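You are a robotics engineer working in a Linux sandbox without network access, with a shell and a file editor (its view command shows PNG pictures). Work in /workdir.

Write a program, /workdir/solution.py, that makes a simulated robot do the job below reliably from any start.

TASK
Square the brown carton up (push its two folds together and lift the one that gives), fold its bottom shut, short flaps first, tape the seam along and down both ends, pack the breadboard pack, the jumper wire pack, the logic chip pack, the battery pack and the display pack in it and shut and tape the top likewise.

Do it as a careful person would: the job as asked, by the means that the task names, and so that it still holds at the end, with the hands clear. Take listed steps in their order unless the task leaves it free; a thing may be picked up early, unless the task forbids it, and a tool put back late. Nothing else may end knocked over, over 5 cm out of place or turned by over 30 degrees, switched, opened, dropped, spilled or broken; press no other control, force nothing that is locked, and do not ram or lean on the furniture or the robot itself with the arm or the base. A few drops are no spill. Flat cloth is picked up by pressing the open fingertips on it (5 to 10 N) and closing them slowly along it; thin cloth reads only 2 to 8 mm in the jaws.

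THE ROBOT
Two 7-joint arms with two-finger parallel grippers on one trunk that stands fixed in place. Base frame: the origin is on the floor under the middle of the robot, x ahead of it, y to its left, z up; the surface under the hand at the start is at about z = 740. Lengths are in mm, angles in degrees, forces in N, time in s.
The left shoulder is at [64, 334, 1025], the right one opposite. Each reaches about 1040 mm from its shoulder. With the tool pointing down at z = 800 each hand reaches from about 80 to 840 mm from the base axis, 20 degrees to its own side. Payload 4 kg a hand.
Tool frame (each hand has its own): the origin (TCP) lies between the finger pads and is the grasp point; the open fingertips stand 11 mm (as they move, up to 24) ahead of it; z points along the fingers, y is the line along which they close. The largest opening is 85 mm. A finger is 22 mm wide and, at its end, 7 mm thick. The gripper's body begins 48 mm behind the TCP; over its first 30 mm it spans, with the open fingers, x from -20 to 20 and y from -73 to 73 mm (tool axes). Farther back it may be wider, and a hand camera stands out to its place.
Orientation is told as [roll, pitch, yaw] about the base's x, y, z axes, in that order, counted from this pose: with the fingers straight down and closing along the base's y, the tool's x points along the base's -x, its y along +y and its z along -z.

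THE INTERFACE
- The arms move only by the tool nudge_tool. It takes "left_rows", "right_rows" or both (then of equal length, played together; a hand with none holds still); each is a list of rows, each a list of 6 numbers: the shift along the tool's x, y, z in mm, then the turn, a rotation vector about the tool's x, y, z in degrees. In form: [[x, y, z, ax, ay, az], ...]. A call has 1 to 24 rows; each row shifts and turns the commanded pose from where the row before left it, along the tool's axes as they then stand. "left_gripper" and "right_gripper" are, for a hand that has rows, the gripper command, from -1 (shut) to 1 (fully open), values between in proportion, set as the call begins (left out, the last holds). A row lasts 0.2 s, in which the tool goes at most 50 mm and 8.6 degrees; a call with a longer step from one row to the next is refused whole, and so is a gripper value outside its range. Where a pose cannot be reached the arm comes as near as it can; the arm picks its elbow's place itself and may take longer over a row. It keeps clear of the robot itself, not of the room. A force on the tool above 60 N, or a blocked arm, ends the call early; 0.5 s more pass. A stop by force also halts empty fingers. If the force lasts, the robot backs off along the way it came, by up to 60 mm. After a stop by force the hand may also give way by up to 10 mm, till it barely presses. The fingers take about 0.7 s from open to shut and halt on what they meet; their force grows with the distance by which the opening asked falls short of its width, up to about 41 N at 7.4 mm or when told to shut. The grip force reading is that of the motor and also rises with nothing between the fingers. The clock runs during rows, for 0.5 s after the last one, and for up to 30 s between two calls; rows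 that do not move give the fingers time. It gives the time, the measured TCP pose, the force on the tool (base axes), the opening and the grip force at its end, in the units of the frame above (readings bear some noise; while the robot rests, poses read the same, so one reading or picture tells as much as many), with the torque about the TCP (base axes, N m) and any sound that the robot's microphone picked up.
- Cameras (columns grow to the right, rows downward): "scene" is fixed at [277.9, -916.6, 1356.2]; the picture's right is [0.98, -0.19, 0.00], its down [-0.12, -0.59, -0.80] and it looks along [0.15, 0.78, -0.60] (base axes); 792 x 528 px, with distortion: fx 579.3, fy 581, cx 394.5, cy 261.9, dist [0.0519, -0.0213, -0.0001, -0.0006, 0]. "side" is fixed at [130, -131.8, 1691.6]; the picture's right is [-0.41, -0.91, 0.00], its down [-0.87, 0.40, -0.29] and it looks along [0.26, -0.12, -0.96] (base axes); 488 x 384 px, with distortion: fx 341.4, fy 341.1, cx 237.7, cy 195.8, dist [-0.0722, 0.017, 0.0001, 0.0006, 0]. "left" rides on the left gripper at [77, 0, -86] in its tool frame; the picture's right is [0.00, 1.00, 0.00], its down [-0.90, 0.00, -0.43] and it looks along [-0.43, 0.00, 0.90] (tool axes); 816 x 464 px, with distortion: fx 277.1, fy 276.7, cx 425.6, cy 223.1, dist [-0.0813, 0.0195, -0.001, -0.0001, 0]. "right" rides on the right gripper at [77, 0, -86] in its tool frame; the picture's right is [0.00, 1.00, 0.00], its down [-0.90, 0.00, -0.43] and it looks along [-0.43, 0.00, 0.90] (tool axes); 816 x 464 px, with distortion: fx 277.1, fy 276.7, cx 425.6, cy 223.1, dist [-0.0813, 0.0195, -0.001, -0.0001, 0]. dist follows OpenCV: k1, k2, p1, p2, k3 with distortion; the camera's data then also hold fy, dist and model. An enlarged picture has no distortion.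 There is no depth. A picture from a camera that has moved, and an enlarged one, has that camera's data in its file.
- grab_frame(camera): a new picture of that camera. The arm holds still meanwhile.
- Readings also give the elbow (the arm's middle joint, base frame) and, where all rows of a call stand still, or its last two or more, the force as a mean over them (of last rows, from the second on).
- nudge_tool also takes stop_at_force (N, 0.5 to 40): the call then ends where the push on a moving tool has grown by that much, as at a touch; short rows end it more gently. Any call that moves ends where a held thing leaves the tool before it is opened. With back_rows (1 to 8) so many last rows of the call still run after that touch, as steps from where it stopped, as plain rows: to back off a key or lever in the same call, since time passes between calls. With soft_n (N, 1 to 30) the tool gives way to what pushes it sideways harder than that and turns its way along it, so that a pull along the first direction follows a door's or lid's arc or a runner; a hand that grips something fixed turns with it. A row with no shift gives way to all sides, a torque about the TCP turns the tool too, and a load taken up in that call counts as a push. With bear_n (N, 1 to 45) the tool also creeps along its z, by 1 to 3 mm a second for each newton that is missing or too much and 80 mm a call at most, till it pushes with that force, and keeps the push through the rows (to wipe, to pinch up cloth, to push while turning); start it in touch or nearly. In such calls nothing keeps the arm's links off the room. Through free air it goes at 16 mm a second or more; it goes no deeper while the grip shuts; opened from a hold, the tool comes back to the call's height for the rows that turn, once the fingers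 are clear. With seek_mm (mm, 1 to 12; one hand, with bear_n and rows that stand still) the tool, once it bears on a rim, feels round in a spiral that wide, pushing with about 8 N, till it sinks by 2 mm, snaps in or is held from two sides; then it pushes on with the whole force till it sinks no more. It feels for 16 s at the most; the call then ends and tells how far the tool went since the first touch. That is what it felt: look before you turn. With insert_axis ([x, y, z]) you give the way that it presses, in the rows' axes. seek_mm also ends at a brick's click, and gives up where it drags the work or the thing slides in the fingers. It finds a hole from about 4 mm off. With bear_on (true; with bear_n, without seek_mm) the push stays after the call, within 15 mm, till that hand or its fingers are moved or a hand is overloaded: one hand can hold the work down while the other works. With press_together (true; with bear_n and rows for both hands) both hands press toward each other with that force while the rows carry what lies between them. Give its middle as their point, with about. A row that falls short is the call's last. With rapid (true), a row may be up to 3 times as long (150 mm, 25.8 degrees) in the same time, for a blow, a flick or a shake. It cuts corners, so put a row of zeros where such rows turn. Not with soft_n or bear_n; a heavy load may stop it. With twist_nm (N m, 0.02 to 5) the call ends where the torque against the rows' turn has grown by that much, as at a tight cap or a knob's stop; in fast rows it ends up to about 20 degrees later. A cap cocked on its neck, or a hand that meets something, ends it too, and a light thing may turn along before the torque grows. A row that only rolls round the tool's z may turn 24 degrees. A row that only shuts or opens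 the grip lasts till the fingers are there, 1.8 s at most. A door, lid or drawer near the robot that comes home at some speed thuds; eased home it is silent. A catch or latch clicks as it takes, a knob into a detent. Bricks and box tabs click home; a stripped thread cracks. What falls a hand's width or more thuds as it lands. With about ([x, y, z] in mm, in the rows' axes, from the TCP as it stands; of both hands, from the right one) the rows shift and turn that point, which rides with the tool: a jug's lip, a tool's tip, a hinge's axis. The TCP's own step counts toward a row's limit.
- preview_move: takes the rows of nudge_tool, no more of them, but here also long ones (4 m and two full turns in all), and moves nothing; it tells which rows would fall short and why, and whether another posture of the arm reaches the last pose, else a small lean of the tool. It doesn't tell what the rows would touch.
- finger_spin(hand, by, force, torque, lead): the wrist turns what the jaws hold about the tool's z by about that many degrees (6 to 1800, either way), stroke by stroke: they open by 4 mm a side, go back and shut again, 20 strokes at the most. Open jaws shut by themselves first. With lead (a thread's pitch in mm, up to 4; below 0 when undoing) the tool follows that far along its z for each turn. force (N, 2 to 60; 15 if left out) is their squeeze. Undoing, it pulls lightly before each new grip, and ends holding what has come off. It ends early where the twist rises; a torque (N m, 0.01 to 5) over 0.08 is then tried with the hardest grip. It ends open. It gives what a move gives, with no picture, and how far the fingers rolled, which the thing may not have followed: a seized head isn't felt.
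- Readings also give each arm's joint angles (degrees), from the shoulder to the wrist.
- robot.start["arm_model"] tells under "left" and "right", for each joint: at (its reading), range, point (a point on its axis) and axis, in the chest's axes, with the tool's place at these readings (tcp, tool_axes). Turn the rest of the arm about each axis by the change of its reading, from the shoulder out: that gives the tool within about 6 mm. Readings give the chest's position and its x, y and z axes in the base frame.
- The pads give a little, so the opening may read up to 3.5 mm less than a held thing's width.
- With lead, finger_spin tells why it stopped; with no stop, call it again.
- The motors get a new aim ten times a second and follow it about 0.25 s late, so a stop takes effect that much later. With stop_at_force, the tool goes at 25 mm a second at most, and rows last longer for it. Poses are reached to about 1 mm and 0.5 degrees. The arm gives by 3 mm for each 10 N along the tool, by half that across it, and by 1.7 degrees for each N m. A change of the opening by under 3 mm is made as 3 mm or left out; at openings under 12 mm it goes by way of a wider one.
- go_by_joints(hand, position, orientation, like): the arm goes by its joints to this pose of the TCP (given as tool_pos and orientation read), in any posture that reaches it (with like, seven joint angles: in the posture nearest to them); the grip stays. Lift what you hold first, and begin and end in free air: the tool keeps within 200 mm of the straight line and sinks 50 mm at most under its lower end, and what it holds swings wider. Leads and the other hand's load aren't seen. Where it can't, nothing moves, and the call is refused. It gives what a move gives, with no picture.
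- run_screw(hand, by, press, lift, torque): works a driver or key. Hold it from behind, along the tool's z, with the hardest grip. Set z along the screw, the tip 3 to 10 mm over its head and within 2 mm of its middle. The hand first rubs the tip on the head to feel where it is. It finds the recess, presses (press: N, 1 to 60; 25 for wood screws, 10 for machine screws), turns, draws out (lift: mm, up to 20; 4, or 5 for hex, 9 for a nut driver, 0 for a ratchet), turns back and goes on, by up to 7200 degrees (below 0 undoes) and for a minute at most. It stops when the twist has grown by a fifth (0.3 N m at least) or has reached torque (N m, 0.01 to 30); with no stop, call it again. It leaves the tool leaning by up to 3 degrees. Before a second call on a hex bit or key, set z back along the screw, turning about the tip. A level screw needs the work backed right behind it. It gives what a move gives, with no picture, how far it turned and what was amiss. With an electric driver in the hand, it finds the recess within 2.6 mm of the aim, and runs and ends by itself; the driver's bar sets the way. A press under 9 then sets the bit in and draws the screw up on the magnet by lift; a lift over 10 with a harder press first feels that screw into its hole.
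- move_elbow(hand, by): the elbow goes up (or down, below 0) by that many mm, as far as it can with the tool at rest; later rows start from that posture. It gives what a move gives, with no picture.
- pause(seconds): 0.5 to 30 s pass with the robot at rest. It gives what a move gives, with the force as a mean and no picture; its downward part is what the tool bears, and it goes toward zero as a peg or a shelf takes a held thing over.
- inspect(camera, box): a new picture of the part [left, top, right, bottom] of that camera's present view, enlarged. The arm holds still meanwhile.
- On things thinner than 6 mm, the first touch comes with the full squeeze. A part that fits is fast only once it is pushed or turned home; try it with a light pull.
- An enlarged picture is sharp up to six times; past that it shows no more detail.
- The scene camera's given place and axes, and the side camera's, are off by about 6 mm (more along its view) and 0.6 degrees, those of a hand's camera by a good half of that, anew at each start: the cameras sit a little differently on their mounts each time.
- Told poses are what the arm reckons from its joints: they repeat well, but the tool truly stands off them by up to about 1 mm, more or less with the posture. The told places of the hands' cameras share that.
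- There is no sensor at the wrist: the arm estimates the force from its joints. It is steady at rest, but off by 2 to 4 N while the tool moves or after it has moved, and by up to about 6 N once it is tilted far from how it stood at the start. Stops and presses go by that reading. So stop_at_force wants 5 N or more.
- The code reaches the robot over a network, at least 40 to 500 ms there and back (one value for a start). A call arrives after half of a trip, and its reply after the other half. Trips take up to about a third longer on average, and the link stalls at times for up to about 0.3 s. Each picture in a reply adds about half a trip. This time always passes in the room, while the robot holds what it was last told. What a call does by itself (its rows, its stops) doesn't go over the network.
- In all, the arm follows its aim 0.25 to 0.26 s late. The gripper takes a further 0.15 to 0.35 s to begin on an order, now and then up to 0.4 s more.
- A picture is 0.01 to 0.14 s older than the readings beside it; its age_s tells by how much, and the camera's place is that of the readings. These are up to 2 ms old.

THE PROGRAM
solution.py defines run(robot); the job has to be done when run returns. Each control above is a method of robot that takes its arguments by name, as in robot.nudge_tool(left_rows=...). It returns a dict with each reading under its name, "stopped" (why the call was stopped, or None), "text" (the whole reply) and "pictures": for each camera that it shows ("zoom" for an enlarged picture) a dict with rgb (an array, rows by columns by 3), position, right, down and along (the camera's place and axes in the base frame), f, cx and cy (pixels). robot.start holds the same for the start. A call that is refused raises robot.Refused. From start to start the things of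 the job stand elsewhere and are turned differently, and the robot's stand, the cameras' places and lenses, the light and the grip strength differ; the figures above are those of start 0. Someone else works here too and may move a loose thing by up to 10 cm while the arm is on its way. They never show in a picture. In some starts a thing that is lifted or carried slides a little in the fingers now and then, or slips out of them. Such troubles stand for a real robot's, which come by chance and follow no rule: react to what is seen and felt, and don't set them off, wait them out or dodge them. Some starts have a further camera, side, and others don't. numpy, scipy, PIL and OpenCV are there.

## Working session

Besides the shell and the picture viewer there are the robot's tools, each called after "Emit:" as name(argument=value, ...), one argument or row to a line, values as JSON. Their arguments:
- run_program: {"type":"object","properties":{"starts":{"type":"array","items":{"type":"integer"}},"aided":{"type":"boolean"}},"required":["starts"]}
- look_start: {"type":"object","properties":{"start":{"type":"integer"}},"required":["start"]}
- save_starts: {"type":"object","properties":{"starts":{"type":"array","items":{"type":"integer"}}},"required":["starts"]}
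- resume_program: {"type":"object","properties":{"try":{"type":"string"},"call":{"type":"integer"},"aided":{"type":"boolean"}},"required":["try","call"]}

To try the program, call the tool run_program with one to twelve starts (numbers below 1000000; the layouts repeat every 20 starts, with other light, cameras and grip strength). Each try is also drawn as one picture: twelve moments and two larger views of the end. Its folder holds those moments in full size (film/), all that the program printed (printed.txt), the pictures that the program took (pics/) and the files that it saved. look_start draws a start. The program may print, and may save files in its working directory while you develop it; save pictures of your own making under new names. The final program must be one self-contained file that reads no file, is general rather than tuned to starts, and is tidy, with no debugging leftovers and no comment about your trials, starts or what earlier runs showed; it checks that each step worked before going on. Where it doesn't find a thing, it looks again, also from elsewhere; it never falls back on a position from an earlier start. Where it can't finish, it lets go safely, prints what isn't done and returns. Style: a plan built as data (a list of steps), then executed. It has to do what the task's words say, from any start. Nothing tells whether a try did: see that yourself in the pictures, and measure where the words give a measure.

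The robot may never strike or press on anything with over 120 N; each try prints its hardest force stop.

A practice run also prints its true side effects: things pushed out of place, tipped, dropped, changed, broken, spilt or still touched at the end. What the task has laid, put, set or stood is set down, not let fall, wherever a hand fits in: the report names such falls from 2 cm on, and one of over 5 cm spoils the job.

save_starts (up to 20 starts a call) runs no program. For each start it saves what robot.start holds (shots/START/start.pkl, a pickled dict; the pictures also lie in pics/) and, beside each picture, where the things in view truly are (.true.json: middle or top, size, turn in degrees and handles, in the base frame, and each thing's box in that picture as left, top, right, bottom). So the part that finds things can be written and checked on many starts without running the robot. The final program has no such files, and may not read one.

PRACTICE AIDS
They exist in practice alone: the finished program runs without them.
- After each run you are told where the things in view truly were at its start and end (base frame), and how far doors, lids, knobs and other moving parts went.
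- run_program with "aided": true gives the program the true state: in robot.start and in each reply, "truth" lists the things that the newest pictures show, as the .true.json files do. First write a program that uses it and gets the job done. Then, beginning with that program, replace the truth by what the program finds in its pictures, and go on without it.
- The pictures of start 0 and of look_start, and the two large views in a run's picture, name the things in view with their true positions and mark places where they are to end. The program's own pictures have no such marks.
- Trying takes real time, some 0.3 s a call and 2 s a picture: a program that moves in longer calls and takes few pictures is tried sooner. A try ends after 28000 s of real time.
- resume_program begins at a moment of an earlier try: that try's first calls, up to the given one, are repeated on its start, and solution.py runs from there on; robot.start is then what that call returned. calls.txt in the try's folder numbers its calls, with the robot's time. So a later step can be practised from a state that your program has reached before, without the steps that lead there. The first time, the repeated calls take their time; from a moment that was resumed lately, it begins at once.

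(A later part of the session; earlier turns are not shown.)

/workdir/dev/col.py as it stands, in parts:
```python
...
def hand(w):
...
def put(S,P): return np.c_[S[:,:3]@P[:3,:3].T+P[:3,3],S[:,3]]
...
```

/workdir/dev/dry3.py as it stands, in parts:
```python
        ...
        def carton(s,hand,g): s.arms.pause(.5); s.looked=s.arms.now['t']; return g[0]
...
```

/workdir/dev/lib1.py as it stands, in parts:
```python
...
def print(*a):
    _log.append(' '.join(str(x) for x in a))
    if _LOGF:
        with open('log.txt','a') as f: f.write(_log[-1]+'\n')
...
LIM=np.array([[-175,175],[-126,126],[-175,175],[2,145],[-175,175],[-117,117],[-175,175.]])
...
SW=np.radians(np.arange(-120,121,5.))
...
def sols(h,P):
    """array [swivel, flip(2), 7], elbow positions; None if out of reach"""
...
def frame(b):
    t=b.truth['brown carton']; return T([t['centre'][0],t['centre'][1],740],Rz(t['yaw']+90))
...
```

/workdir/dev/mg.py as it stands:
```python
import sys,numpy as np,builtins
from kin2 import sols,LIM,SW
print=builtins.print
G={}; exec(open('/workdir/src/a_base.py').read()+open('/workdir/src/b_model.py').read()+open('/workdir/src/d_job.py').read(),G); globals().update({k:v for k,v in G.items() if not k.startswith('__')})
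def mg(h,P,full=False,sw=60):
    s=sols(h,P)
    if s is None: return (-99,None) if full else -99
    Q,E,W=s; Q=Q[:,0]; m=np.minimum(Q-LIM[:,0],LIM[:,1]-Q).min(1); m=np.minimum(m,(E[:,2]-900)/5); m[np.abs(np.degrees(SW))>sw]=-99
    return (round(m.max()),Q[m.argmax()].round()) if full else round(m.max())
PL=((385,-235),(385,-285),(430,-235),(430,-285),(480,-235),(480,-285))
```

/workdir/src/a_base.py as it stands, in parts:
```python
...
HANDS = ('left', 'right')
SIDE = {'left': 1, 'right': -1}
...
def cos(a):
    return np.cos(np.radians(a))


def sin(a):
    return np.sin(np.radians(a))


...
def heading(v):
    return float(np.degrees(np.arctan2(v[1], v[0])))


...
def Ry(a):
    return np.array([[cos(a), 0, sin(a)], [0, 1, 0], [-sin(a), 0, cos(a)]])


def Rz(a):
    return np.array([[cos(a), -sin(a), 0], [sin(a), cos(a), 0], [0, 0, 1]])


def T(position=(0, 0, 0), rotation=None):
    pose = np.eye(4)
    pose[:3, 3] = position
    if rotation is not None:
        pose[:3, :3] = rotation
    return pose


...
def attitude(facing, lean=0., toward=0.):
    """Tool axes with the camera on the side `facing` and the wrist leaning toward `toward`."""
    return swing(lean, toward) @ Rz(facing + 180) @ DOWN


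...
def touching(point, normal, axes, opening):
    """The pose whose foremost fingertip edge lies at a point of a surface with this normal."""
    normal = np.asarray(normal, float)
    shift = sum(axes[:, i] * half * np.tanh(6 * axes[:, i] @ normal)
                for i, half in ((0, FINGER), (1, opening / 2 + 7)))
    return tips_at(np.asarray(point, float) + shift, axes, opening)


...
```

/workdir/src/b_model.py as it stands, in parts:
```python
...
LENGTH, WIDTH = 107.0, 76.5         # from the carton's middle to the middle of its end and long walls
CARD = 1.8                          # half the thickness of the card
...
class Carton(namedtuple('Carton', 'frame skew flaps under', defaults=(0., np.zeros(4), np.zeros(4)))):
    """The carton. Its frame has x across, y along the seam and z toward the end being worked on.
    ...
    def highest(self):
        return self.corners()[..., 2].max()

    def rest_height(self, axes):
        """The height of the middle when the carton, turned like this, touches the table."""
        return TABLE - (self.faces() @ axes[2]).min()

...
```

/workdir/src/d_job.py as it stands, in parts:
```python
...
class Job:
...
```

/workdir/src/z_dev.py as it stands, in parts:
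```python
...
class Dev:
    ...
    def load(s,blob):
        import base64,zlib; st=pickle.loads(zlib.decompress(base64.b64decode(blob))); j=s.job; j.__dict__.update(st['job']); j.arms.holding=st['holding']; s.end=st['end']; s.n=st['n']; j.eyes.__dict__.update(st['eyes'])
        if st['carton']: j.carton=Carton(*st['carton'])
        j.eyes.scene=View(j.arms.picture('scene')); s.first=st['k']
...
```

```bash
cd /workdir && time ./py dev/dry3.py all 2>&1 | cut -c1-190
```

```text
times [664, 646, 678, 657, 697, 692, 663, 700, 675, 684, 695, 664, 686, 677, 658, 687, 683, 673, 681, 665]
look_at_carton:983/2 r-joint | arms.go(right=camera_over(middle + 300 | n=2 0:2 8:2 [-50, 49, -7, 84, -28, 115, 75]
look_at_carton:983/7 hands | arms.go(right=camera_over(middle + 300 | n=1 8:-77 [198.0, -244.0, 1174.0]
look_at_carton:983/8 r-joint | arms.go(right=camera_over(middle + 300 | n=1 11:2 [-45, 80, -83, 51, 22, 115, 68]
look_at_carton:984/7 l-flip | arms.go(left=camera_over(middle - (160 | n=18 11:-60 12:-54 13:-54 15:-54 2:-54 
look_at_carton:984/8 l-flip | arms.go(left=camera_over(middle - (160 | n=17 7:-11 4:-11 3:-10 10:-10 14:-10 
look_at_carton:984/2 l-flip | arms.go(left=camera_over(middle - (160 | n=5 4:-104 7:-104 10:-101 3:-101 18:-91 
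look_at_carton:984/7 hands | arms.go(left=camera_over(middle - (160 | n=1 8:-48 [226.0, -215.0, 1186.0]
square_carton:1134 hands | both(30, 90, step=12, turn=6) | n=1 0:-59 [350.0, -6.0, 1167.0]
square_carton:1138 hands | arms.move(left=[out, T(flat[:3, :3] @  | n=1 0:-9 [404.0, -28.0, 1086.0]
square_carton:1140 r-joint | arms.move(right=raised(lift(138), -14) | n=1 7:1 [5, 45, -37, 123, 64, 75, -174]
tumble:1179/2 r-joint | both([(carrier(0, above), 35), (carrie | n=7 8:-12 2:-1 0:-1 16:1 19:1 [-43, 56, 6, 102, -51, 78, 187]
tumble:1179/8 l-joint | both([(carrier(0, above), 35), (carrie | n=9 8:-2 3:-1 10:-1 14:-1 16:-1 [99, 58, 80, 145, -146, 88, 177]
tumble:1179/2 l-flip | both([(carrier(0, above), 35), (carrie | n=16 17:-82 10:-81 3:-76 5:-74 18:-70 
tumble:1179/8 l-flip | both([(carrier(0, above), 35), (carrie | n=18 3:-88 10:-88 14:-88 16:-88 17:-88 
tumble:1179/2 l-joint | both([(carrier(0, above), 35), (carrie | n=5 15:-39 8:-36 2:-34 17:1 10:1 [25, 55, 0, 119, -124, 61, 214]
tumble:1179/7 r-joint | both([(carrier(0, above), 35), (carrie | n=1 8:-17 [-58, 69, -49, 82, -19, 86, 192]
tumble:1181/2 r-joint | both([(carrier(0), 4), (carrier(0), -9 | n=7 8:-14 2:-3 0:-3 16:-1 3:-1 [-40, 54, 6, 107, -54, 75, 189]
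tumble:1181/8 l-joint | both([(carrier(0), 4), (carrier(0), -9 | n=2 0:1 8:2 [101, 82, 63, 136, -174, 87, 170]
tumble:1181/2 l-flip | both([(carrier(0), 4), (carrier(0), -9 | n=16 17:-80 10:-79 3:-75 5:-72 18:-69 
tumble:1181/8 l-flip | both([(carrier(0), 4), (carrier(0), -9 | n=18 3:-86 10:-86 14:-86 16:-86 17:-86 
tumble:1181/2 l-joint | both([(carrier(0), 4), (carrier(0), -9 | n=3 15:-38 8:-34 2:-31 [26, 55, 0, 118, -125, 60, 213]
tumble:1181/7 r-joint | both([(carrier(0), 4), (carrier(0), -9 | n=1 8:-16 [-62, 79, -55, 90, -8, 74, 191]
tumble:1183/2 r-joint | both([(carrier(0, 20), -9)], step=15) | n=7 8:-13 0:-2 2:-2 16:-0 3:-0 [-40, 53, 6, 107, -54, 75, 188]
tumble:1183/2 l-flip | both([(carrier(0, 20), -9)], step=15) | n=16 17:-75 10:-73 3:-70 5:-68 18:-65 
tumble:1183/8 l-flip | both([(carrier(0, 20), -9)], step=15) | n=18 3:-82 10:-82 14:-82 16:-82 17:-82 
tumble:1183/2 l-joint | both([(carrier(0, 20), -9)], step=15) | n=3 15:-36 8:-31 2:-28 [30, 54, 0, 117, -127, 58, 211]
tumble:1183/7 r-joint | both([(carrier(0, 20), -9)], step=15) | n=1 8:-15 [-62, 78, -56, 91, -9, 75, 190]
tumble:1184/2 l-flip | both([(carrier(share, 20), -9) for sha | n=16 4:-91 7:-91 10:-86 3:-86 18:-76 
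tumble:1184/7 l-flip | both([(carrier(share, 20), -9) for sha | n=18 11:-49 13:-43 12:-43 2:-43 15:-43 
tumble:1184/8 l-flip | both([(carrier(share, 20), -9) for sha | n=18 3:-75 10:-75 14:-75 16:-75 17:-75 
tumble:1184/2 l-joint | both([(carrier(share, 20), -9) for sha | n=3 15:-25 8:-18 2:-15 [29, 50, 0, 115, -120, 54, 200]
tumble:1184/2 r-joint | both([(carrier(share, 20), -9) for sha | n=1 8:-5 [-39, 50, 7, 107, -51, 77, 180]
tumble:1184/7 r-joint | both([(carrier(share, 20), -9) for sha | n=1 8:-8 [-64, 75, -58, 93, -8, 73, 183]
tumble:1186/7 l-flip | both([(carrier(1, 5), -9), (carrier(1) | n=18 11:-49 13:-43 12:-43 2:-43 15:-43 
tumble:1186/8 l-flip | both([(carrier(1, 5), -9), (carrier(1) | n=18 3:-21 10:-21 14:-21 16:-21 17:-21 
tumble:1186/2 l-flip | both([(carrier(1, 5), -9), (carrier(1) | n=5 4:-91 7:-91 10:-86 3:-86 18:-75 
tumble:1187/8 l-pack | both([(carrier(1), 3), (carrier(1), 25 | n=2 12:4 0:4 26
tumble:1187/7 l-flip | both([(carrier(1), 3), (carrier(1), 25 | n=18 11:-50 13:-44 12:-44 2:-44 15:-44 
tumble:1187/8 l-flip | both([(carrier(1), 3), (carrier(1), 25 | n=18 7:-22 4:-22 3:-21 10:-21 14:-21 
tumble:1187/2 l-flip | both([(carrier(1), 3), (carrier(1), 25 | n=5 4:-92 7:-92 10:-87 3:-87 18:-77 
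tumble:1190/2 r-carton | both([(carrier(1, after.highest() - af | n=15 11:-23 12:-17 9:-8 7:-8 5:-7 
tumble:1190/2 r-joint | both([(carrier(1, after.highest() - af | n=3 0:1 8:1 2:1 [-51, 52, -6, 85, -29, 116, 83]
tumble:1190/7 r-carton | both([(carrier(1, after.highest() - af | n=19 0:1 1:1 5:1 9:2 2:2 
tumble:1190/7 l-flip | both([(carrier(1, after.highest() - af | n=18 11:-54 12:-48 13:-48 15:-48 2:-48 
tumble:1190/8 l-flip | both([(carrier(1, after.highest() - af | n=18 3:-22 10:-22 14:-22 16:-22 17:-22 
tumble:1190/2 l-flip | both([(carrier(1, after.highest() - af | n=5 4:-98 7:-98 10:-94 3:-94 18:-84 
tumble:1190/7 l-carton | both([(carrier(1, after.highest() - af | n=8 3:3 10:3 18:3 19:3 14:3 
tumble:1190/8 r-joint | both([(carrier(1, after.highest() - af | n=1 11:1 [-45, 83, -87, 51, 24, 116, 73]
turn_carton:1226 r-carton | arms.move(right=raised(goal @ pinch, 8 | n=20 11:1 7:1 4:1 13:2 12:2 
fold_long_flaps:1295 l-flip | arms.move(left=[on_edge(max(start, 35) | n=14 19:-6 17:-6 3:-6 16:-6 10:-6 
fold_long_flaps:1299 l-flip | arms.move(left=[on_edge(65, -4), on_ed | n=14 19:-9 17:-9 16:-9 3:-9 10:-9 
fold_long_flaps:1306 l-flip | arms.move(left=[on_edge(90), on_edge(7 | n=14 19:-8 17:-8 3:-8 16:-8 10:-8 
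pack:1327 l-joint | arms.move(left=raised(goal, self.over_ | n=1 11:-99 [25, 73, 0, 11, -4, 111, -17]
take_pack:1350 l-joint | arms.go(left=raised(around(), self.ove | n=1 11:-99 [28, 55, 0, 37, -2, 96, -21]
take_pack:1354 l-carton | arms.move(left=raised(before, 55), lw= | n=3 9:-9 7:0 5:3 
take_pack:1354 l-joint | arms.move(left=raised(before, 55), lw= | n=1 11:-99 [28, 55, 0, 37, -2, 96, -21]
take_pack:1361 l-leaflet | if arms.move(left=around(), step=6, st | n=2 2:-14 11:-10 35
take_pack:1368 l-leaflet | arms.move(left=raised(around(), 30), s | n=2 2:-8 11:-4 35
take_pack:1369 l-joint | arms.move(left=raised(around(), self.o | n=1 11:-99 [25, 73, 0, 11, -4, 111, -17]
take_gun:1390 r-flip | arms.go(right=raised(self.gun @ GUN_GR | n=3 15:-28 9:-24 5:-17 
take_gun:1390 r-joint | arms.go(right=raised(self.gun @ GUN_GR | n=3 10:-2 16:-2 8:2 [-96, 53, -78, 147, 117, 46, -91]
take_gun:1398 r-flip | arms.move(right=raised(grip, 35), step | n=5 15:-32 9:-27 5:-20 11:-11 12:-9 
take_gun:1398 r-joint | arms.move(right=raised(grip, 35), step | n=3 10:-3 16:-3 8:1 [-92, 57, -73, 148, 126, 50, -96]
take_gun:1399 r-flip | if arms.move(right=grip, step=6, stop_ | n=6 15:-38 9:-32 5:-26 11:-13 12:-11 
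take_gun:1399 r-joint | if arms.move(right=grip, step=6, stop_ | n=3 8:-5 10:-4 16:-3 [-33, 41, 8, 145, -138, 39, 180]
take_gun:1405 r-flip | arms.move(right=raised(grip, 30), step | n=6 15:-36 9:-31 5:-24 11:-12 12:-10 
take_gun:1405 r-joint | arms.move(right=raised(grip, 30), step | n=3 10:-4 16:-3 8:-2 [-90, 62, -68, 149, 133, 53, -99]
take_gun:1406 r-flip | arms.move(right=raised(grip, lift), st | n=5 15:-31 9:-26 5:-20 11:-6 12:-4 
take_gun:1406 r-joint | arms.move(right=raised(grip, lift), st | n=3 10:-3 16:-2 8:1 [-93, 57, -74, 148, 124, 49, -95]
put_gun_down:1414 r-flip | arms.move(right=raised(where @ self.gr | n=4 15:-23 9:-14 5:-10 10:-5 
put_gun_down:1415 r-flip | arms.move(right=raised(where @ self.gr | n=2 6:-17 2:-12 
put_gun_down:1415 r-joint | arms.move(right=raised(where @ self.gr | n=5 10:-6 16:-6 8:-2 15:2 2:2 [-94, 91, -104, 151, 113, 89, -77]
put_gun_down:1415 hands | arms.move(right=raised(where @ self.gr | n=1 8:-17 [200.0, -323.0, 1154.0]
put_gun_down:1418 r-flip | arms.move(right=raised(grip, 15), step | n=4 6:-20 15:-17 2:-16 10:-1 
put_gun_down:1418 r-joint | arms.move(right=raised(grip, 15), step | n=5 10:-7 16:-6 8:-2 15:1 2:2 [-95, 95, -99, 152, 120, 90, -75]
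put_gun_down:1418 hands | arms.move(right=raised(grip, 15), step | n=1 8:-2 [160.0, -328.0, 1056.0]
put_gun_down:1419 r-flip | arms.move(right=raised(grip, -8), step | n=3 6:-23 15:-20 2:-19 
put_gun_down:1419 r-joint | arms.move(right=raised(grip, -8), step | n=5 10:-7 16:-6 8:-2 15:1 2:1 [-95, 97, -97, 152, 122, 91, -75]
put_gun_down:1419 hands | arms.move(right=raised(grip, -8), step | n=1 8:-3 [160.0, -328.0, 1056.0]
put_gun_down:1423 r-flip | arms.move(right=[raised(arms.aimed['ri | n=4 10:-34 6:-23 2:-15 15:-14 
put_gun_down:1423 r-joint | arms.move(right=[raised(arms.aimed['ri | n=5 10:-7 16:-6 8:-2 15:1 2:2 [-94, 94, -100, 152, 118, 90, -76]
put_gun_down:1423 hands | arms.move(right=[raised(arms.aimed['ri | n=1 8:-22 [200.0, -323.0, 1154.0]
tape_seam:1451 hands | arms.move(left=straddle(70)) | n=1 8:-13 [218.0, -281.0, 1274.0]
tape_seam:1453 hands | arms.move(left=[straddle(45), straddle | n=1 8:-11 [218.0, -281.0, 1266.0]
tape_seam:1456 l-carton | arms.move(right=beside(110)) | n=20 11:-16 1:-16 0:-16 5:-16 8:-16 
tape_seam:1456 hands | arms.move(right=beside(110)) | n=1 8:-38 [180.0, -245.0, 1185.0]
tape_seam:1457 l-carton | roll((end + 10, 30, -5), (end + 12, 5, | n=20 11:-16 1:-16 0:-16 5:-16 8:-16 
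tape_seam:1457 hands | roll((end + 10, 30, -5), (end + 12, 5, | n=2 8:-75 2:-13 [218.0, -281.0, 1192.0]
tape_seam:1457 r-joint | roll((end + 10, 30, -5), (end + 12, 5, | n=1 8:-11 [15, 45, 40, 56, -65, 128, -43]
tape_seam:1459 hands | roll((end + 8, -TAB, 1), step=25) | n=2 8:-83 2:-15 [232.0, -280.0, 1161.0]
tape_seam:1459 r-joint | roll((end + 8, -TAB, 1), step=25) | n=1 8:-8 [16, 48, 38, 57, -63, 125, -43]
tape_seam:1461 hands | roll((end - 8, -TAB, 1), step=5, wait= | n=2 8:-82 2:-15 [232.0, -280.0, 1161.0]
tape_seam:1461 r-joint | roll((end - 8, -TAB, 1), step=5, wait= | n=1 8:-6 [16, 51, 38, 58, -61, 123, -42]
tape_seam:1463 hands | roll((end - 8, -6, 1), step=8) | n=2 8:-79 2:-14 [232.0, -280.0, 1161.0]
tape_seam:1463 r-joint | roll((end - 8, -6, 1), step=8) | n=1 8:-10 [16, 48, 39, 57, -62, 127, -45]
tape_seam:1465 hands | roll((end - 8, 4, 1), (end - 11, 10, 0 | n=2 8:-75 2:-14 [218.0, -281.0, 1192.0]
tape_seam:1465 r-joint | roll((end - 8, 4, 1), (end - 11, 10, 0 | n=1 8:-11 [16, 46, 39, 57, -62, 128, -45]
tape_seam:1467 hands | roll((35, 6, -5), step=10) | n=2 8:-75 2:-3 [218.0, -281.0, 1192.0]
tape_seam:1467 r-joint | roll((35, 6, -5), step=10) | n=1 8:-10 [16, 44, 41, 64, -58, 127, -38]
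tape_seam:1470 hands | arms.move(left=straddle(40), step=20) | n=1 8:-93 [218.0, -281.0, 1244.0]
tape_seam:1471 l-flip | arms.move(left=[T(top[:3, :3] @ [-80,  | n=5 11:-14 2:-9 15:-9 7:-7 4:-7 
tape_seam:1471 hands | arms.move(left=[T(top[:3, :3] @ [-80,  | n=1 8:-69 [198.0, -263.0, 1247.0]
tape_seam:1472 l-flip | arms.move(left=anchor(-13), step=8) | n=5 11:-17 7:-12 4:-12 2:-12 15:-12 
tape_seam:1476 r-joint | roll((-10, 6, -15), (-60, 5, -38), (-1 | n=1 8:-8 [17, 37, 48, 79, -50, 125, -20]
tape_seam:1478 r-joint | roll((10 - end, 7, -52), (2 - end, 5,  | n=1 8:-0 [-24, 36, 54, 113, -19, 117, 73]
tape_seam:1485 r-joint | roll((-end - 35, 30, -30), step=25) | n=1 8:-8 [-4, 27, 66, 104, -17, 125, 46]
tape_seam:1486 l-flip | arms.move(left=[anchor(10), anchor(90, | n=5 11:-14 2:-9 15:-9 7:-7 4:-7 
tape_seam:1487 r-joint | arms.move(right=beside(-end)) | n=1 8:-5 [0, 22, 66, 103, -21, 122, 38]
real	1m12.691s
user	2m8.646s
sys	0m2.632s
```

```bash
cd /workdir && ls runs | tail -25 | tr '\n' ' '; d=runs/044_start2; ls $d; grep -n "==\|beside\|clamped\|lifted\|turned\|^set" $d/log.txt | cut -c1-60 | head -40; wc -l $d/joints.txt
```

```text
040_start17 041_start17 042_start17 043_start17 044_start0 044_start11 044_start13 044_start17 044_start19 044_start2 044_start4 044_start5 044_start7 044_start8 045_start2 046_start1 046_start10 046_start12 046_start14 046_start15 046_start16 046_start18 046_start3 046_start6 046_start9 calls.txt
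film
film.png
joints.txt
kept.pkl
log.txt
mounts.pkl
mounts2.pkl
pics
printed.txt
solution.py
state_0.pkl
state_1.pkl
state_10.pkl
state_11.pkl
state_12.pkl
state_13.pkl
state_2.pkl
state_3.pkl
state_4.pkl
state_5.pkl
state_6.pkl
state_7.pkl
state_8.pkl
state_9.pkl
13:== 0 square the carton up (after call 27, t47)
25:== 1 stand it bottom up (after call 39, t86)
28:beside #44 t100 |l d(0.3,-0.4,-0.6) F(4,-2,4) w56 |r d(-0
30:clamped #45 t102 |l d(0.1,7.0,-1.1) F(2,13,7) w57 |r d(1.
31:lifted #46 t103 |l d(0.7,6.7,-3.2) F(5,12,2) w57 |r d(2.0
32:turned #47 t107 |l d(5.1,7.3,-0.3) F(8,13,6) w58 |r d(-1.
33:set #48 t109 |l d(6.0,7.2,0.9) F(7,13,9) w57 |r d(-1.1,-6
35:== 2 turn the carton for the short bottom flaps (after ca
37:== 3 fold the short bottom flaps (after call 54, t119)
39:beside #57 t125 |l d(0.5,0.3,0.3) F(1,-1,1) w0 |r d(0.2,-
41:== 4 turn the carton for the long bottom flaps (after cal
45:== 5 fold the long bottom flaps (after call 73, t171)
56:== 6 take the tape gun (after call 90, t204)
62:== 7 tape the bottom (after call 99, t216)
91:== 8 put the tape gun back (after call 127, t268)
97:== 9 turn the carton on its end (after call 135, t282)
100:beside #140 t297 |l d(0.5,0.1,0.0) F(2,5,4) w56 |r d(-0.
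101:clamped #141 t298 |l d(-6.7,0.4,-0.1) F(-14,4,7) w58 |r 
102:lifted #142 t299 |l d(-8.0,0.4,-2.9) F(-10,6,2) w58 |r d
104:turned #143 t304 |l d(-5.0,6.8,-1.9) F(-11,11,5) w58 |r 
105:set #144 t305 |l d(-4.7,6.8,-0.4) F(-10,12,8) w58 |r d(8
107:== 10 turn the carton on its bottom (after call 147, t30
111:beside #156 t335 |l d(0.9,0.5,0.7) F(5,0,4) w56 |r d(-0.
112:clamped #157 t337 |l d(1.2,8.7,-0.1) F(1,15,7) w58 |r d(
113:lifted #158 t338 |l d(1.7,9.5,-3.1) F(2,14,2) w57 |r d(2
114:turned #159 t342 |l d(-2.1,7.4,-2.4) F(-2,15,6) w58 |r d
115:set #160 t344 |l d(-1.3,4.7,9.3) F(-3,13,30) w58 |r d(3.
117:== 11 turn the carton for packing (after call 163, t348)
121:== 12 pack the breadboard pack (after call 175, t376)
128:set #186 t394 |l d(0.0,0.0,0.0) F(-1,-1,2) w55 |r d(0.0,
131:== 13 pack the jumper wire pack (after call 189, t398)
306 runs/044_start2/joints.txt
```

```bash
cd /workdir && d=runs/044_start2; for h in l r; do awk -v h=$h '$2==h && (($1>=42&&$1<=51)||($1>=100&&$1<=126&&$1%3==0)||($1>=138&&$1<=147)||($1>=154&&$1<=163))' $d/joints.txt | tr '\n' '|'; echo; echo; done; ./py - <<'E'
import pickle,numpy as np
LAY=pickle.load(open('/workdir/dev/layouts.pkl','rb'))
for s in range(20):
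    L=LAY[s]['L']; e=LAY[s]['edges']; c=L['brown carton']; t=L['black goods tray']; g=L['red tape gun']
    print(s,'edge',np.round(e).astype(int),'C',np.round(c['centre'][:2]).astype(int),int(c['yaw']+90),'T',np.round(t['centre'][:2]).astype(int),int(t['yaw']),'G',np.round(g['centre'][:2]).astype(int),int(g['yaw']), [ (k[:8],np.round(v['centre'][:2]).astype(int).tolist()) for k,v in L.items() if 'leaf' in k or 'cloth' in k])
E
```

```text
43 l -12 50 -53 120 39 -16 36|44 l -3 61 -40 119 38 -29 44|45 l 1 61 -40 116 35 -28 44|46 l 0 58 -41 117 34 -26 42|47 l 9 98 -84 30 8 100 24|48 l 10 100 -83 27 9 101 26|49 l 8 99 -82 28 9 102 27|50 l 7 99 -82 28 9 103 27|51 l 4 88 -83 34 2 103 16|105 l 59 53 -31 58 51 74 -91|111 l 59 53 -31 57 51 74 -91|114 l 60 52 -31 53 49 79 -87|117 l 29 36 -40 113 119 23 -109|120 l 29 36 -40 113 120 23 -109|123 l 29 36 -40 113 120 23 -109|126 l 22 19 -44 115 72 15 -67|139 l 22 28 -49 128 130 33 -116|140 l 31 53 -45 136 153 70 -132|141 l 31 53 -45 131 151 65 -130|142 l 30 49 -46 131 148 61 -128|143 l -8 85 -56 83 147 -50 -134|144 l -7 88 -56 81 149 -51 -132|145 l -11 87 -56 84 149 -51 -131|146 l -11 87 -55 85 149 -51 -131|147 l -14 73 -61 90 145 -52 -140|155 l -6 32 -53 116 -81 10 132|156 l 39 45 13 124 -124 59 175|157 l 44 46 15 121 -125 58 171|158 l 45 42 16 121 -123 55 168|159 l 20 72 -3 101 -98 80 92|160 l 22 72 -2 101 -99 79 92|161 l 20 73 -2 102 -97 81 95|162 l 19 74 -2 102 -97 82 96|163 l 17 55 -2 113 -96 82 87|

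43 r -50 51 -18 87 -37 80 160|44 r -52 62 -22 89 -32 70 164|45 r -53 61 -27 93 -31 63 162|46 r -54 58 -28 94 -31 65 160|47 r -44 61 -6 94 -36 96 88|48 r -44 64 -6 92 -36 95 89|49 r -46 65 -5 90 -34 97 90|50 r -47 65 -5 90 -34 98 90|51 r -49 49 -7 92 -36 109 80|105 r -51 14 -20 117 -30 26 58|111 r -2 48 2 47 -46 114 -62|114 r -8 33 2 71 -42 110 -47|117 r -8 33 2 71 -42 110 -46|120 r -54 23 8 118 -26 106 45|123 r -34 20 8 112 -29 101 7|126 r -41 13 11 108 -26 115 13|139 r -33 49 2 82 -45 97 159|140 r -66 94 -75 80 11 76 171|141 r -68 97 -81 87 18 72 164|142 r -68 97 -85 88 20 72 160|143 r -57 70 -56 86 1 79 89|144 r -57 72 -55 86 3 78 90|145 r -58 73 -54 82 3 82 92|146 r -58 73 -54 82 3 82 92|147 r -60 62 -60 78 -4 93 86|155 r -89 59 -71 109 -16 52 144|156 r -93 100 -77 112 24 45 157|157 r -92 100 -76 116 26 38 155|158 r -92 97 -78 118 24 38 153|159 r -44 78 -52 70 7 91 96|160 r -44 80 -51 68 9 91 98|161 r -43 81 -50 65 9 94 99|162 r -43 81 -50 63 9 95 100|163 r -45 70 -54 62 2 105 93|

0 edge [ 232 -786] C [ 425 -276] 1 T [395 -20] -102 G [ 427 -593] -4 []
1 edge [ 276 -742] C [ 486 -227] 0 T [449  40] -81 G [ 456 -591] -1 []
2 edge [ 280 -638] C [ 473 -131] 5 T [491 127] 95 G [ 496 -446] 1 []
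3 edge [ 228 -690] C [ 407 -173] 10 T [396  64] 95 G [ 452 -550] 2 [('carton l', [700, -138])]
4 edge [ 228 -790] C [ 404 -274] 5 T [492   9] -172 G [ 399 -632] 4 []
5 edge [ 276 -742] C [ 447 -223] 31 T [403  93] 2 G [ 510 -573] -18 [('carton l', [719, -111])]
6 edge [ 280 -686] C [ 434 -194] -18 T [464  87] -96 G [ 523 -579] -5 []
7 edge [ 232 -794] C [ 386 -276] 6 T [410  11] 170 G [ 435 -593] 2 []
8 edge [ 224 -634] C [ 434 -113] 0 T [355 219] 166 G [ 457 -453] 3 [('carton l', [711, -78])]
9 edge [ 276 -738] C [ 478 -253] 3 T [508  51] -7 G [ 467 -596] -24 []
10 edge [ 232 -690] C [ 382 -174] 10 T [438 112] -9 G [ 414 -550] -21 [('carton l', [683, -153])]
11 edge [ 328 -738] C [ 542 -270] 11 T [525   8] 81 G [ 533 -612] -9 []
12 edge [ 280 -790] C [ 438 -272] -16 T [467  38] -83 G [ 524 -609] -7 []
13 edge [ 280 -686] C [ 475 -192] 4 T [450  74] 85 G [ 481 -528] 19 []
14 edge [ 232 -686] C [ 446 -175] -25 T [391 153] -84 G [ 410 -562] 6 []
15 edge [ 280 -634] C [ 471 -154] -20 T [463 113] -95 G [ 494 -511] -17 []
16 edge [ 232 -686] C [ 435 -184] 11 T [483 117] -1 G [ 433 -526] -18 []
17 edge [ 232 -686] C [ 382 -163] 13 T [405  84] 83 G [ 405 -512] 7 []
18 edge [ 228 -686] C [ 389 -199] 4 T [423 106] -96 G [ 412 -552] 21 []
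19 edge [ 228 -738] C [ 480 -233] -23 T [396 109] -179 G [ 410 -594] -8 []
```

```bash
cd /workdir && cat > dev/opt4.py <<'E'
from mg import *
import col
def best(h,P,br,sw=50):
    s=sols(h,P)
    if s is None: return -99,None
    Q,E,W=s; Q=Q[:,br]; m=np.minimum(Q-LIM[:,0],LIM[:,1]-Q).min(1); m=np.minimum(m,(E[:,2]-900)/5); m=np.minimum(m,abs(Q[:,5])-5); m[np.abs(np.degrees(SW))>sw]=-99
    return m.max(),Q[m.argmax()]
def pose(h,pl,z,yaw,az,half,lean):
    out=np.array([0,SIDE[h],0]); axes=Ry(az)@attitude(-90*SIDE[h],lean,90*SIDE[h])
    return T([*pl,z],Rz(yaw))@touching(out*half,out,axes,56)
if __name__=='__main__':
  for lean in (58,50):
   for half,z in ((76,850),):
    for h in HANDS:
      print(h,'lean',lean,'az:',*['%7d'%a for a in range(-75,91,15)])
      for yaw in (-25,-10,5,20,35):
        print('%5s yaw %3d    '%('',yaw),*['%3d/%3d'%tuple(min(best(h,pose(h,pl,z,yaw,az,half,lean),br)[0] for pl in ((385,-235),(385,-285),(430,-260),(470,-235),(470,-285))) for br in (0,1)) for az in range(-75,91,15)])
E
./py dev/opt4.py
```

```text
left lean 58 az:     -75     -60     -45     -30     -15       0      15      30      45      60      75      90
      yaw -25      28/ 28  29/ 29  16/ 32   4/ 39  26/ 47  45/ 49  45/ 39  25/ 25 -99/-99 -99/-99 -99/-99 -99/-99
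      yaw -10      14/ 14  14/ 14  17/ 17  20/ 22  15/ 29  28/ 36  45/ 45  53/ 48  46/ 42  36/ 35  26/ 26  17/ 17
      yaw   5       7/  8  -1/  6   5/  7  10/ 10  15/ 15  21/ 21  27/ 27  34/ 34  40/ 40  46/ 46  45/ 45  37/ 37
      yaw  20      12/ 12   9/  9   7/  7   7/  7   8/  8  10/ 10  14/ 14  18/ 18  22/ 22  27/ 27  31/ 31  35/ 35
      yaw  35      25/ 25  21/ 21  17/ 17  14/ 14  11/ 11   9/  9   8/  8   8/  8  10/ 10  12/ 12  16/ 16  20/ 20
right lean 58 az:     -75     -60     -45     -30     -15       0      15      30      45      60      75      90
      yaw -25      -5/ -5  -8/ -8  -7/ -7  -3/ -3   1/  1   8/  8  15/ 15  22/ 22  29/ 29  35/ 28  33/ 24  27/ 21
      yaw -10       8/  8   6/  6   8/  8  11/ 11  16/ 16  23/ 23  30/ 30  37/ 30  31/ 23  22/ 17  14/ 12   8/  7
      yaw   5      22/ 22  21/ 21  23/ 23  23/ 26  31/ 31  37/ 31  34/ 26  24/ 18  13/ 11   3/  3  -5/ -5 -12/-12
      yaw  20      37/ 35  30/ 36  22/ 34  21/ 32  36/ 27  27/ 22  17/ 15   7/  6  -4/ -4 -17/-17 -99/-99 -99/-99
      yaw  35      25/ 24  21/ 25  14/ 24  19/ 20  19/ 16  11/ 10   1/  1 -11/-11 -99/-99 -99/-99 -99/-99 -99/-99
left lean 50 az:     -75     -60     -45     -30     -15       0      15      30      45      60      75      90
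      yaw -25      21/ 21  22/ 22  24/ 27   7/ 35  27/ 45  47/ 50  40/ 36   2/  2 -99/-99 -99/-99 -99/-99 -99/-99
      yaw -10       9/ 10   9/ 10  14/ 14  18/ 20  21/ 29  36/ 38  49/ 49  53/ 43  39/ 34  22/ 22 -99/-99 -99/-99
      yaw   5       8/  9   0/  7   8/  8  11/ 11  17/ 17  24/ 24  32/ 32  39/ 39  47/ 47  49/ 46  40/ 40  31/ 31
      yaw  20      17/ 17  14/ 14  12/ 12  11/ 11  12/ 12  15/ 15  19/ 19  23/ 23  29/ 29  34/ 34  39/ 39  43/ 43
      yaw  35      33/ 33  28/ 28  24/ 24  19/ 19  16/ 16  14/ 14  12/ 12  13/ 13  15/ 15  18/ 18  22/ 22  26/ 26
right lean 50 az:     -75     -60     -45     -30     -15       0      15      30      45      60      75      90
      yaw -25     -12/-12 -17/-17 -16/-16 -10/-10  -2/ -2   6/  6  15/ 15  23/ 23  31/ 31  35/ 25  26/ 19  18/ 15
      yaw -10       0/  0  -1/ -1   0/  0   5/  5  12/ 12  20/ 20  29/ 29  38/ 29  28/ 21  17/ 13   7/  6   0/  0
      yaw   5      14/ 14  13/ 13  15/ 15  20/ 20  26/ 26  34/ 34  36/ 27  24/ 19  11/  9  -1/ -1 -12/-12 -22/-22
      yaw  20      29/ 29  28/ 28  26/ 30  24/ 34  40/ 32  33/ 26  21/ 17   8/  7  -5/ -5 -22/-22 -99/-99 -99/-99
      yaw  35      32/ 31  27/ 31  20/ 30  21/ 27  28/ 23  19/ 15   7/  6  -6/ -6 -99/-99 -99/-99 -99/-99 -99/-99
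```

```bash
cd /workdir && cat > dev/rec_tumble.py <<'E'
from dry3 import *
code='''
REC=[]
_t=Job.tumble
def tumble(self,walls,yaw,first,inward=0.):
    REC.append((tuple(self.carton),self.place.copy()))
    import pickle; pickle.dump(REC,open('rec.pkl','wb'))
    if len(REC)==3: raise SystemExit
    return _t(self,walls,yaw,first,inward)
Job.tumble=tumble
'''
from multiprocessing import Pool
Pool(2).starmap(one,[(s,code) for s in range(20)])
R={s:pickle.load(open('/tmp/dry%d/rec.pkl'%s,'rb')) for s in range(20)}
pickle.dump(R,open('/workdir/dev/tumbles.pkl','wb'))
for s,r in R.items(): print(s,r[0][1].round(),r[0][0][0][:2,3].round(),round(np.degrees(np.arctan2(r[0][0][0][1,1],r[0][0][0][0,1]))-90))
E
./py dev/rec_tumble.py | tr '\n' ';'
cat > dev/opt5.py <<'E'
from mg import *
import col,pickle
R=pickle.load(open('/workdir/dev/tumbles.pkl','rb'))
def path(h,carton,place,walls,yaw,first,lean,inward=0):
    axis = carton.frame[:3, walls] * np.sign(carton.frame[1, walls])
    start, start_yaw = carton.frame[:3, 3], heading(axis) - 90
    turned = Rz(-start_yaw) @ carton.frame[:3, :3]
    def carrier(share, clear=0.):
        axes = Rz(start_yaw + share * (yaw - start_yaw)) @ Ry(90 * share)
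        pl = start[:2] + share * (place - start[:2])
        return T(np.r_[pl, carton.rest_height(axes @ turned) + clear], axes)
    def clamp(gap):
        out = np.array([0, SIDE[h], 0]); axes = Ry(first) @ attitude(-90 * SIDE[h], lean, 90 * SIDE[h])
        return touching(out * ((WIDTH, LENGTH)[walls] + CARD + gap) - inward * turned[:, 2], out, axes, 56)
    after=carton._replace(frame=carrier(1)@T(rotation=turned))
    return [carrier(0,carton.highest()-start[2]+20)@clamp(35),carrier(0)@clamp(25),carrier(0)@clamp(0)]+[carrier(s,20)@clamp(0) for s in np.linspace(0,1,10)]+[carrier(1)@clamp(0),carrier(1)@clamp(25),carrier(1,after.highest()-after.frame[2,3]+20)@clamp(35)]
SEL=np.abs(np.degrees(SW))<=50
HS=col.hand(56); BODY=HS[[not(i%14<6 and i<28) for i in range(len(HS))]]
def rate(h,ps,front,br=0):
    V=None; tab=leaf=999
    for P in ps:
        s=sols(h,P)
        if s is None: return -99,0,0
        Q=s[0][SEL,br]; m=np.minimum(Q-LIM[:,0],LIM[:,1]-Q).min(1); m=np.minimum(m,(s[1][SEL,2]-900)/5); m=np.minimum(m,abs(Q[:,5])-5)
        if V is None: V=m
        else:
            ok=np.abs(Q[:,None]-Qp[None]).max(2)<40
            V=np.minimum(m,np.where(ok,V[None],-99).max(1))
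        Qp=Q; S=col.put(BODY,P); tab=min(tab,(S[:,2]-S[:,3]).min()-740)
        leaf=min(leaf,(cos(36)*(front+340-S[:,0])+sin(36)*(S[:,2]-740)-S[:,3]+999*((S[:,1]<-400)|(S[:,2]-S[:,3]>1005))).min())
    return V.max(),tab,leaf
LAY=pickle.load(open('/workdir/dev/layouts.pkl','rb'))
def table(k,h,yaw,firsts,lean,inward=0,ls=range(20),br=0):
    o=[]
    for f in firsts:
        r=np.array([rate(h,path(h,Carton(*R[s][k][0]),R[s][k][1],int(k==0),yaw,f,lean,inward),LAY[s]['edges'][0],br) for s in ls])
        o.append('%d: m%d/%d t%d l%d'%(f,r[:,0].min(),np.median(r[:,0]),r[:,1].min(),r[:,2].min()))
    print('T%d'%(k+1),h,'yaw',yaw,'lean',lean,' | '.join(o))
if __name__=='__main__':
    for lean in (58,50):
        for yaw in (-14,-5):
            table(0,'left',yaw,(-60,-45,-30,-15,0,10),lean); table(0,'right',yaw,(-45,-30,-20,-10,0,10),lean)
E
./py dev/opt5.py
```

```text
0 [ 385. -273.] [ 426. -351.] 1;1 [ 416. -235.] [ 486. -302.] 0;2 [ 420. -235.] [ 484. -259.] 5;3 [ 385. -235.] [ 422. -259.] 10;4 [ 385. -282.] [ 411. -369.] 5;5 [ 416. -235.] [ 486. -287.] 22;6 [ 420. -235.] [ 411. -265.] -8;7 [ 385. -282.] [ 394. -357.] 6;8 [ 385. -235.] [ 434. -253.] 0;9 [ 416. -239.] [ 482. -328.] 3;10 [ 385. -235.] [ 397. -259.] 10;11 [ 468. -239.] [ 556. -344.] 11;12 [ 420. -235.] [ 417. -344.] -8;13 [ 420. -235.] [ 480. -267.] 4;14 [ 385. -235.] [ 412. -259.] -8;15 [ 420. -235.] [ 441. -259.] -8;16 [ 385. -235.] [ 449. -259.] 11;17 [ 385. -235.] [ 404. -257.] 13;18 [ 385. -235.] [ 394. -274.] 4;19 [ 385. -235.] [ 451. -302.] -8;T1 left yaw -14 lean 58 -60: m-99/-99 t30 l106 | -45: m-99/-99 t43 l63 | -30: m-99/3 t52 l23 | -15: m6/16 t59 l-13 | 0: m10/23 t50 l-42 | 10: m7/20 t42 l-57
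T1 right yaw -14 lean 58 -45: m-99/1 t43 l127 | -30: m14/20 t52 l116 | -20: m11/17 t58 l108 | -10: m6/15 t56 l100 | 0: m-4/13 t50 l93 | 10: m-99/11 t0 l0
T1 left yaw -5 lean 58 -60: m-99/-99 t30 l110 | -45: m-99/-99 t43 l109 | -30: m-99/3 t52 l72 | -15: m6/16 t59 l35 | 0: m11/27 t50 l6 | 10: m14/31 t42 l-8
T1 right yaw -5 lean 58 -45: m-99/1 t43 l127 | -30: m5/11 t52 l116 | -20: m2/7 t58 l108 | -10: m0/5 t56 l100 | 0: m-4/3 t50 l93 | 10: m-99/1 t0 l0
T1 left yaw -14 lean 50 -60: m-99/-99 t36 l109 | -45: m-99/-99 t47 l63 | -30: m-1/8 t57 l13 | -15: m-99/15 t0 l-31 | 0: m-99/16 t0 l-67 | 10: m-99/13 t0 l-85
T1 right yaw -14 lean 50 -45: m-99/1 t47 l133 | -30: m10/15 t57 l121 | -20: m6/11 t65 l113 | -10: m2/8 t58 l104 | 0: m0/6 t50 l96 | 10: m-14/4 t38 l86
T1 left yaw -5 lean 50 -60: m-99/-99 t36 l117 | -45: m-99/-99 t47 l109 | -30: m-1/8 t57 l59 | -15: m9/22 t63 l13 | 0: m15/27 t50 l-22 | 10: m15/23 t38 l-40
T1 right yaw -5 lean 50 -45: m-99/1 t47 l133 | -30: m0/6 t57 l121 | -20: m-4/1 t65 l113 | -10: m-8/-1 t58 l104 | 0: m-10/-3 t50 l96 | 10: m-14/-5 t38 l86
```

```bash
cd /workdir && cat > dev/opt6.py <<'E'
from opt5 import *
ls=(0,1,3,4,8,11,13)
table(0,'left',-10,(-20,-15,-10),58); table(0,'right',-10,(-35,-30,-25),58)
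for lean in (58,50):
  for yaw in (-10,5,20):
    table(1,'left',yaw,(-75,-60,-45,-30,-15,0),lean,ls=ls); table(1,'left',yaw,(-75,-60,-45,-30,-15,0),lean,ls=ls,br=1); table(1,'right',yaw,(-75,-65,-55,-45,-35),lean,ls=ls)
E
./py dev/opt6.py
```

```text
T1 left yaw -10 lean 58 -20: m4/12 t58 l19 | -15: m6/16 t59 l8 | -10: m7/21 t56 l-2
T1 right yaw -10 lean 58 -35: m9/14 t49 l120 | -30: m10/16 t52 l116 | -25: m9/15 t55 l112
T2 left yaw -10 lean 58 -75: m-99/-99 t59 l126 | -60: m-99/-99 t73 l115 | -45: m-99/-99 t73 l82 | -30: m-99/-99 t61 l41 | -15: m-2/3 t47 l5 | 0: m6/6 t37 l-24
T2 left yaw -10 lean 58 -75: m6/8 t59 l126 | -60: m7/9 t73 l115 | -45: m8/10 t73 l82 | -30: m8/9 t61 l41 | -15: m7/9 t47 l5 | 0: m6/6 t37 l-24
T2 right yaw -10 lean 58 -75: m-99/-99 t59 l108 | -65: m-99/-99 t68 l116 | -55: m-99/-99 t78 l109 | -45: m3/3 t73 l108 | -35: m14/15 t66 l107
T2 left yaw 5 lean 58 -75: m-99/-99 t59 l164 | -60: m-99/-99 t73 l153 | -45: m-99/-99 t73 l142 | -30: m-99/-99 t61 l120 | -15: m-2/3 t47 l83 | 0: m6/6 t37 l54
T2 left yaw 5 lean 58 -75: m7/9 t59 l164 | -60: m8/10 t73 l153 | -45: m9/11 t73 l142 | -30: m9/9 t61 l120 | -15: m7/8 t47 l83 | 0: m6/6 t37 l54
T2 right yaw 5 lean 58 -75: m-99/-99 t59 l108 | -65: m-99/-99 t68 l116 | -55: m-99/-99 t78 l109 | -45: m3/3 t73 l108 | -35: m2/8 t66 l107
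T2 left yaw 20 lean 58 -75: m-99/-4 t59 l199 | -60: m-99/-99 t73 l189 | -45: m-99/-99 t73 l177 | -30: m-99/-99 t61 l168 | -15: m-2/3 t47 l141 | 0: m6/6 t37 l122
T2 left yaw 20 lean 58 -75: m8/11 t59 l199 | -60: m9/11 t73 l189 | -45: m9/11 t73 l177 | -30: m9/9 t61 l168 | -15: m7/8 t47 l141 | 0: m6/6 t37 l122
T2 right yaw 20 lean 58 -75: m-99/-99 t59 l103 | -65: m-99/-99 t68 l95 | -55: m-99/-99 t78 l88 | -45: m-12/-2 t73 l84 | -35: m-20/-8 t66 l66
T2 left yaw -10 lean 50 -75: m-99/-99 t63 l131 | -60: m-99/-99 t79 l117 | -45: m-99/-99 t78 l80 | -30: m-99/0 t67 l30 | -15: m13/13 t50 l-14 | 0: m-99/11 t0 l-51
T2 left yaw -10 lean 50 -75: m11/13 t63 l131 | -60: m13/15 t79 l117 | -45: m14/16 t78 l80 | -30: m15/16 t67 l30 | -15: m13/15 t50 l-14 | 0: m-99/11 t0 l-51
T2 right yaw -10 lean 50 -75: m-99/-99 t63 l117 | -65: m-99/-99 t73 l126 | -55: m-99/-99 t84 l132 | -45: m4/4 t78 l128 | -35: m14/16 t72 l127
T2 left yaw 5 lean 50 -75: m-99/-99 t63 l168 | -60: m-99/-99 t79 l154 | -45: m-99/-99 t78 l140 | -30: m-99/0 t67 l103 | -15: m13/13 t50 l58 | 0: m10/12 t37 l21
T2 left yaw 5 lean 50 -75: m13/15 t63 l168 | -60: m14/16 t79 l154 | -45: m14/17 t78 l140 | -30: m15/16 t67 l103 | -15: m13/14 t50 l58 | 0: m10/12 t37 l21
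T2 right yaw 5 lean 50 -75: m-99/-99 t63 l117 | -65: m-99/-99 t73 l126 | -55: m-99/-99 t84 l127 | -45: m3/4 t78 l119 | -35: m-3/3 t72 l112
T2 left yaw 20 lean 50 -75: m-99/-1 t63 l201 | -60: m-99/-99 t79 l189 | -45: m-99/-99 t78 l174 | -30: m-99/0 t67 l156 | -15: m13/13 t50 l127 | 0: m10/12 t37 l100
T2 left yaw 20 lean 50 -75: m14/17 t63 l201 | -60: m15/16 t79 l189 | -45: m14/15 t78 l174 | -30: m15/16 t67 l156 | -15: m13/14 t50 l127 | 0: m10/12 t37 l100
T2 right yaw 20 lean 50 -75: m-99/-99 t63 l108 | -65: m-99/-99 t73 l99 | -55: m-99/-99 t84 l90 | -45: m-16/-5 t78 l84 | -35: m-26/-11 t72 l60
```

```bash
cd /workdir && sed -n '139,141p' runs/044_start2/calls.txt | cut -c1-400; ls runs/044_start13; grep -n "J#" runs/044_start13/log.txt runs/044_start2/log.txt runs/045_start2/log.txt | cut -c1-110
```

```text
139 294.2 s nudge_tool
140 296.7 s nudge_tool
141 298.2 s nudge_tool
calls.txt
film
film.png
joints.txt
kept.pkl
log.txt
mounts.pkl
mounts2.pkl
pics
printed.txt
solution.py
state_0.pkl
state_1.pkl
state_10.pkl
state_11.pkl
state_12.pkl
state_13.pkl
state_2.pkl
state_3.pkl
state_4.pkl
state_5.pkl
state_6.pkl
state_7.pkl
state_8.pkl
state_9.pkl
runs/044_start13/log.txt:5:  J#15 right [-78  51 -39 122 -25   4  97]
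runs/044_start13/log.txt:27:  J#44 left [-10  50 -52 119  41 -17  36]
runs/044_start13/log.txt:29:  J#46 left [  3  61 -38 115  36 -29  44]
runs/044_start13/log.txt:64:  J#105 right [ -7  51  -5  44 -48 114 -64]
runs/044_start13/log.txt:84:  J#123 right [-47  15   4 107 -27 115  10]
runs/044_start13/log.txt:94:  J#139 right [-65  93 -75  77  10  78 172]
runs/044_start13/log.txt:98:  J#142 left [  -6   85  -56   79  148  -52 -135]
runs/044_start13/log.txt:103:  J#148 left [ -13   62  -64   84  141  -58 -152]
runs/044_start13/log.txt:105:  J#154 left [ -6  35 -57 114 -66   6 117]
runs/044_start13/log.txt:106:  J#155 left [-13  81 -76 120 -37 -29 126]
runs/044_start2/log.txt:4:  J#13 right [-66  38 -48 138 -38 -18  72]
runs/044_start2/log.txt:8:  J#21 right [-82  53 -58 137 -34 -26  86]
runs/044_start2/log.txt:27:  J#43 left [-12  50 -53 120  39 -16  36]
runs/044_start2/log.txt:29:  J#45 left [  1  61 -40 116  35 -28  44]
runs/044_start2/log.txt:58:  J#93 right [-72  40 -46 131 -46 -10  88]
runs/044_start2/log.txt:65:  J#107 right [ -2  47   2  46 -48 114 -61]
runs/044_start2/log.txt:74:  J#114 right [ -8  33   2  71 -42 110 -47]
runs/044_start2/log.txt:89:  J#125 right [-41  13  11 108 -26 115  13]
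runs/044_start2/log.txt:93:  J#131 right [ -31   43   14  137 -129   44  169]
runs/044_start2/log.txt:99:  J#140 right [-66  94 -75  80  11  76 171]
runs/044_start2/log.txt:103:  J#143 left [  -8   85  -56   83  147  -50 -134]
runs/044_start2/log.txt:108:  J#149 left [ -15   61  -65   88  141  -57 -151]
runs/044_start2/log.txt:110:  J#156 left [  39   45   13  124 -124   59  175]
runs/045_start2/log.txt:67:  J#278 left [ 52  35  -3 106 -21   0  23]
runs/045_start2/log.txt:77:  J#294 right [-65  36 -37 129 -14  -7  52]
runs/045_start2/log.txt:94:  J#315 left [ 66  37  12 117  18 -19 -22]
runs/045_start2/log.txt:111:  J#330 right [-74  45 -48 134 -29 -16  75]
runs/045_start2/log.txt:116:  J#338 left [ 60  18   4 120  21  -3 -22]
```

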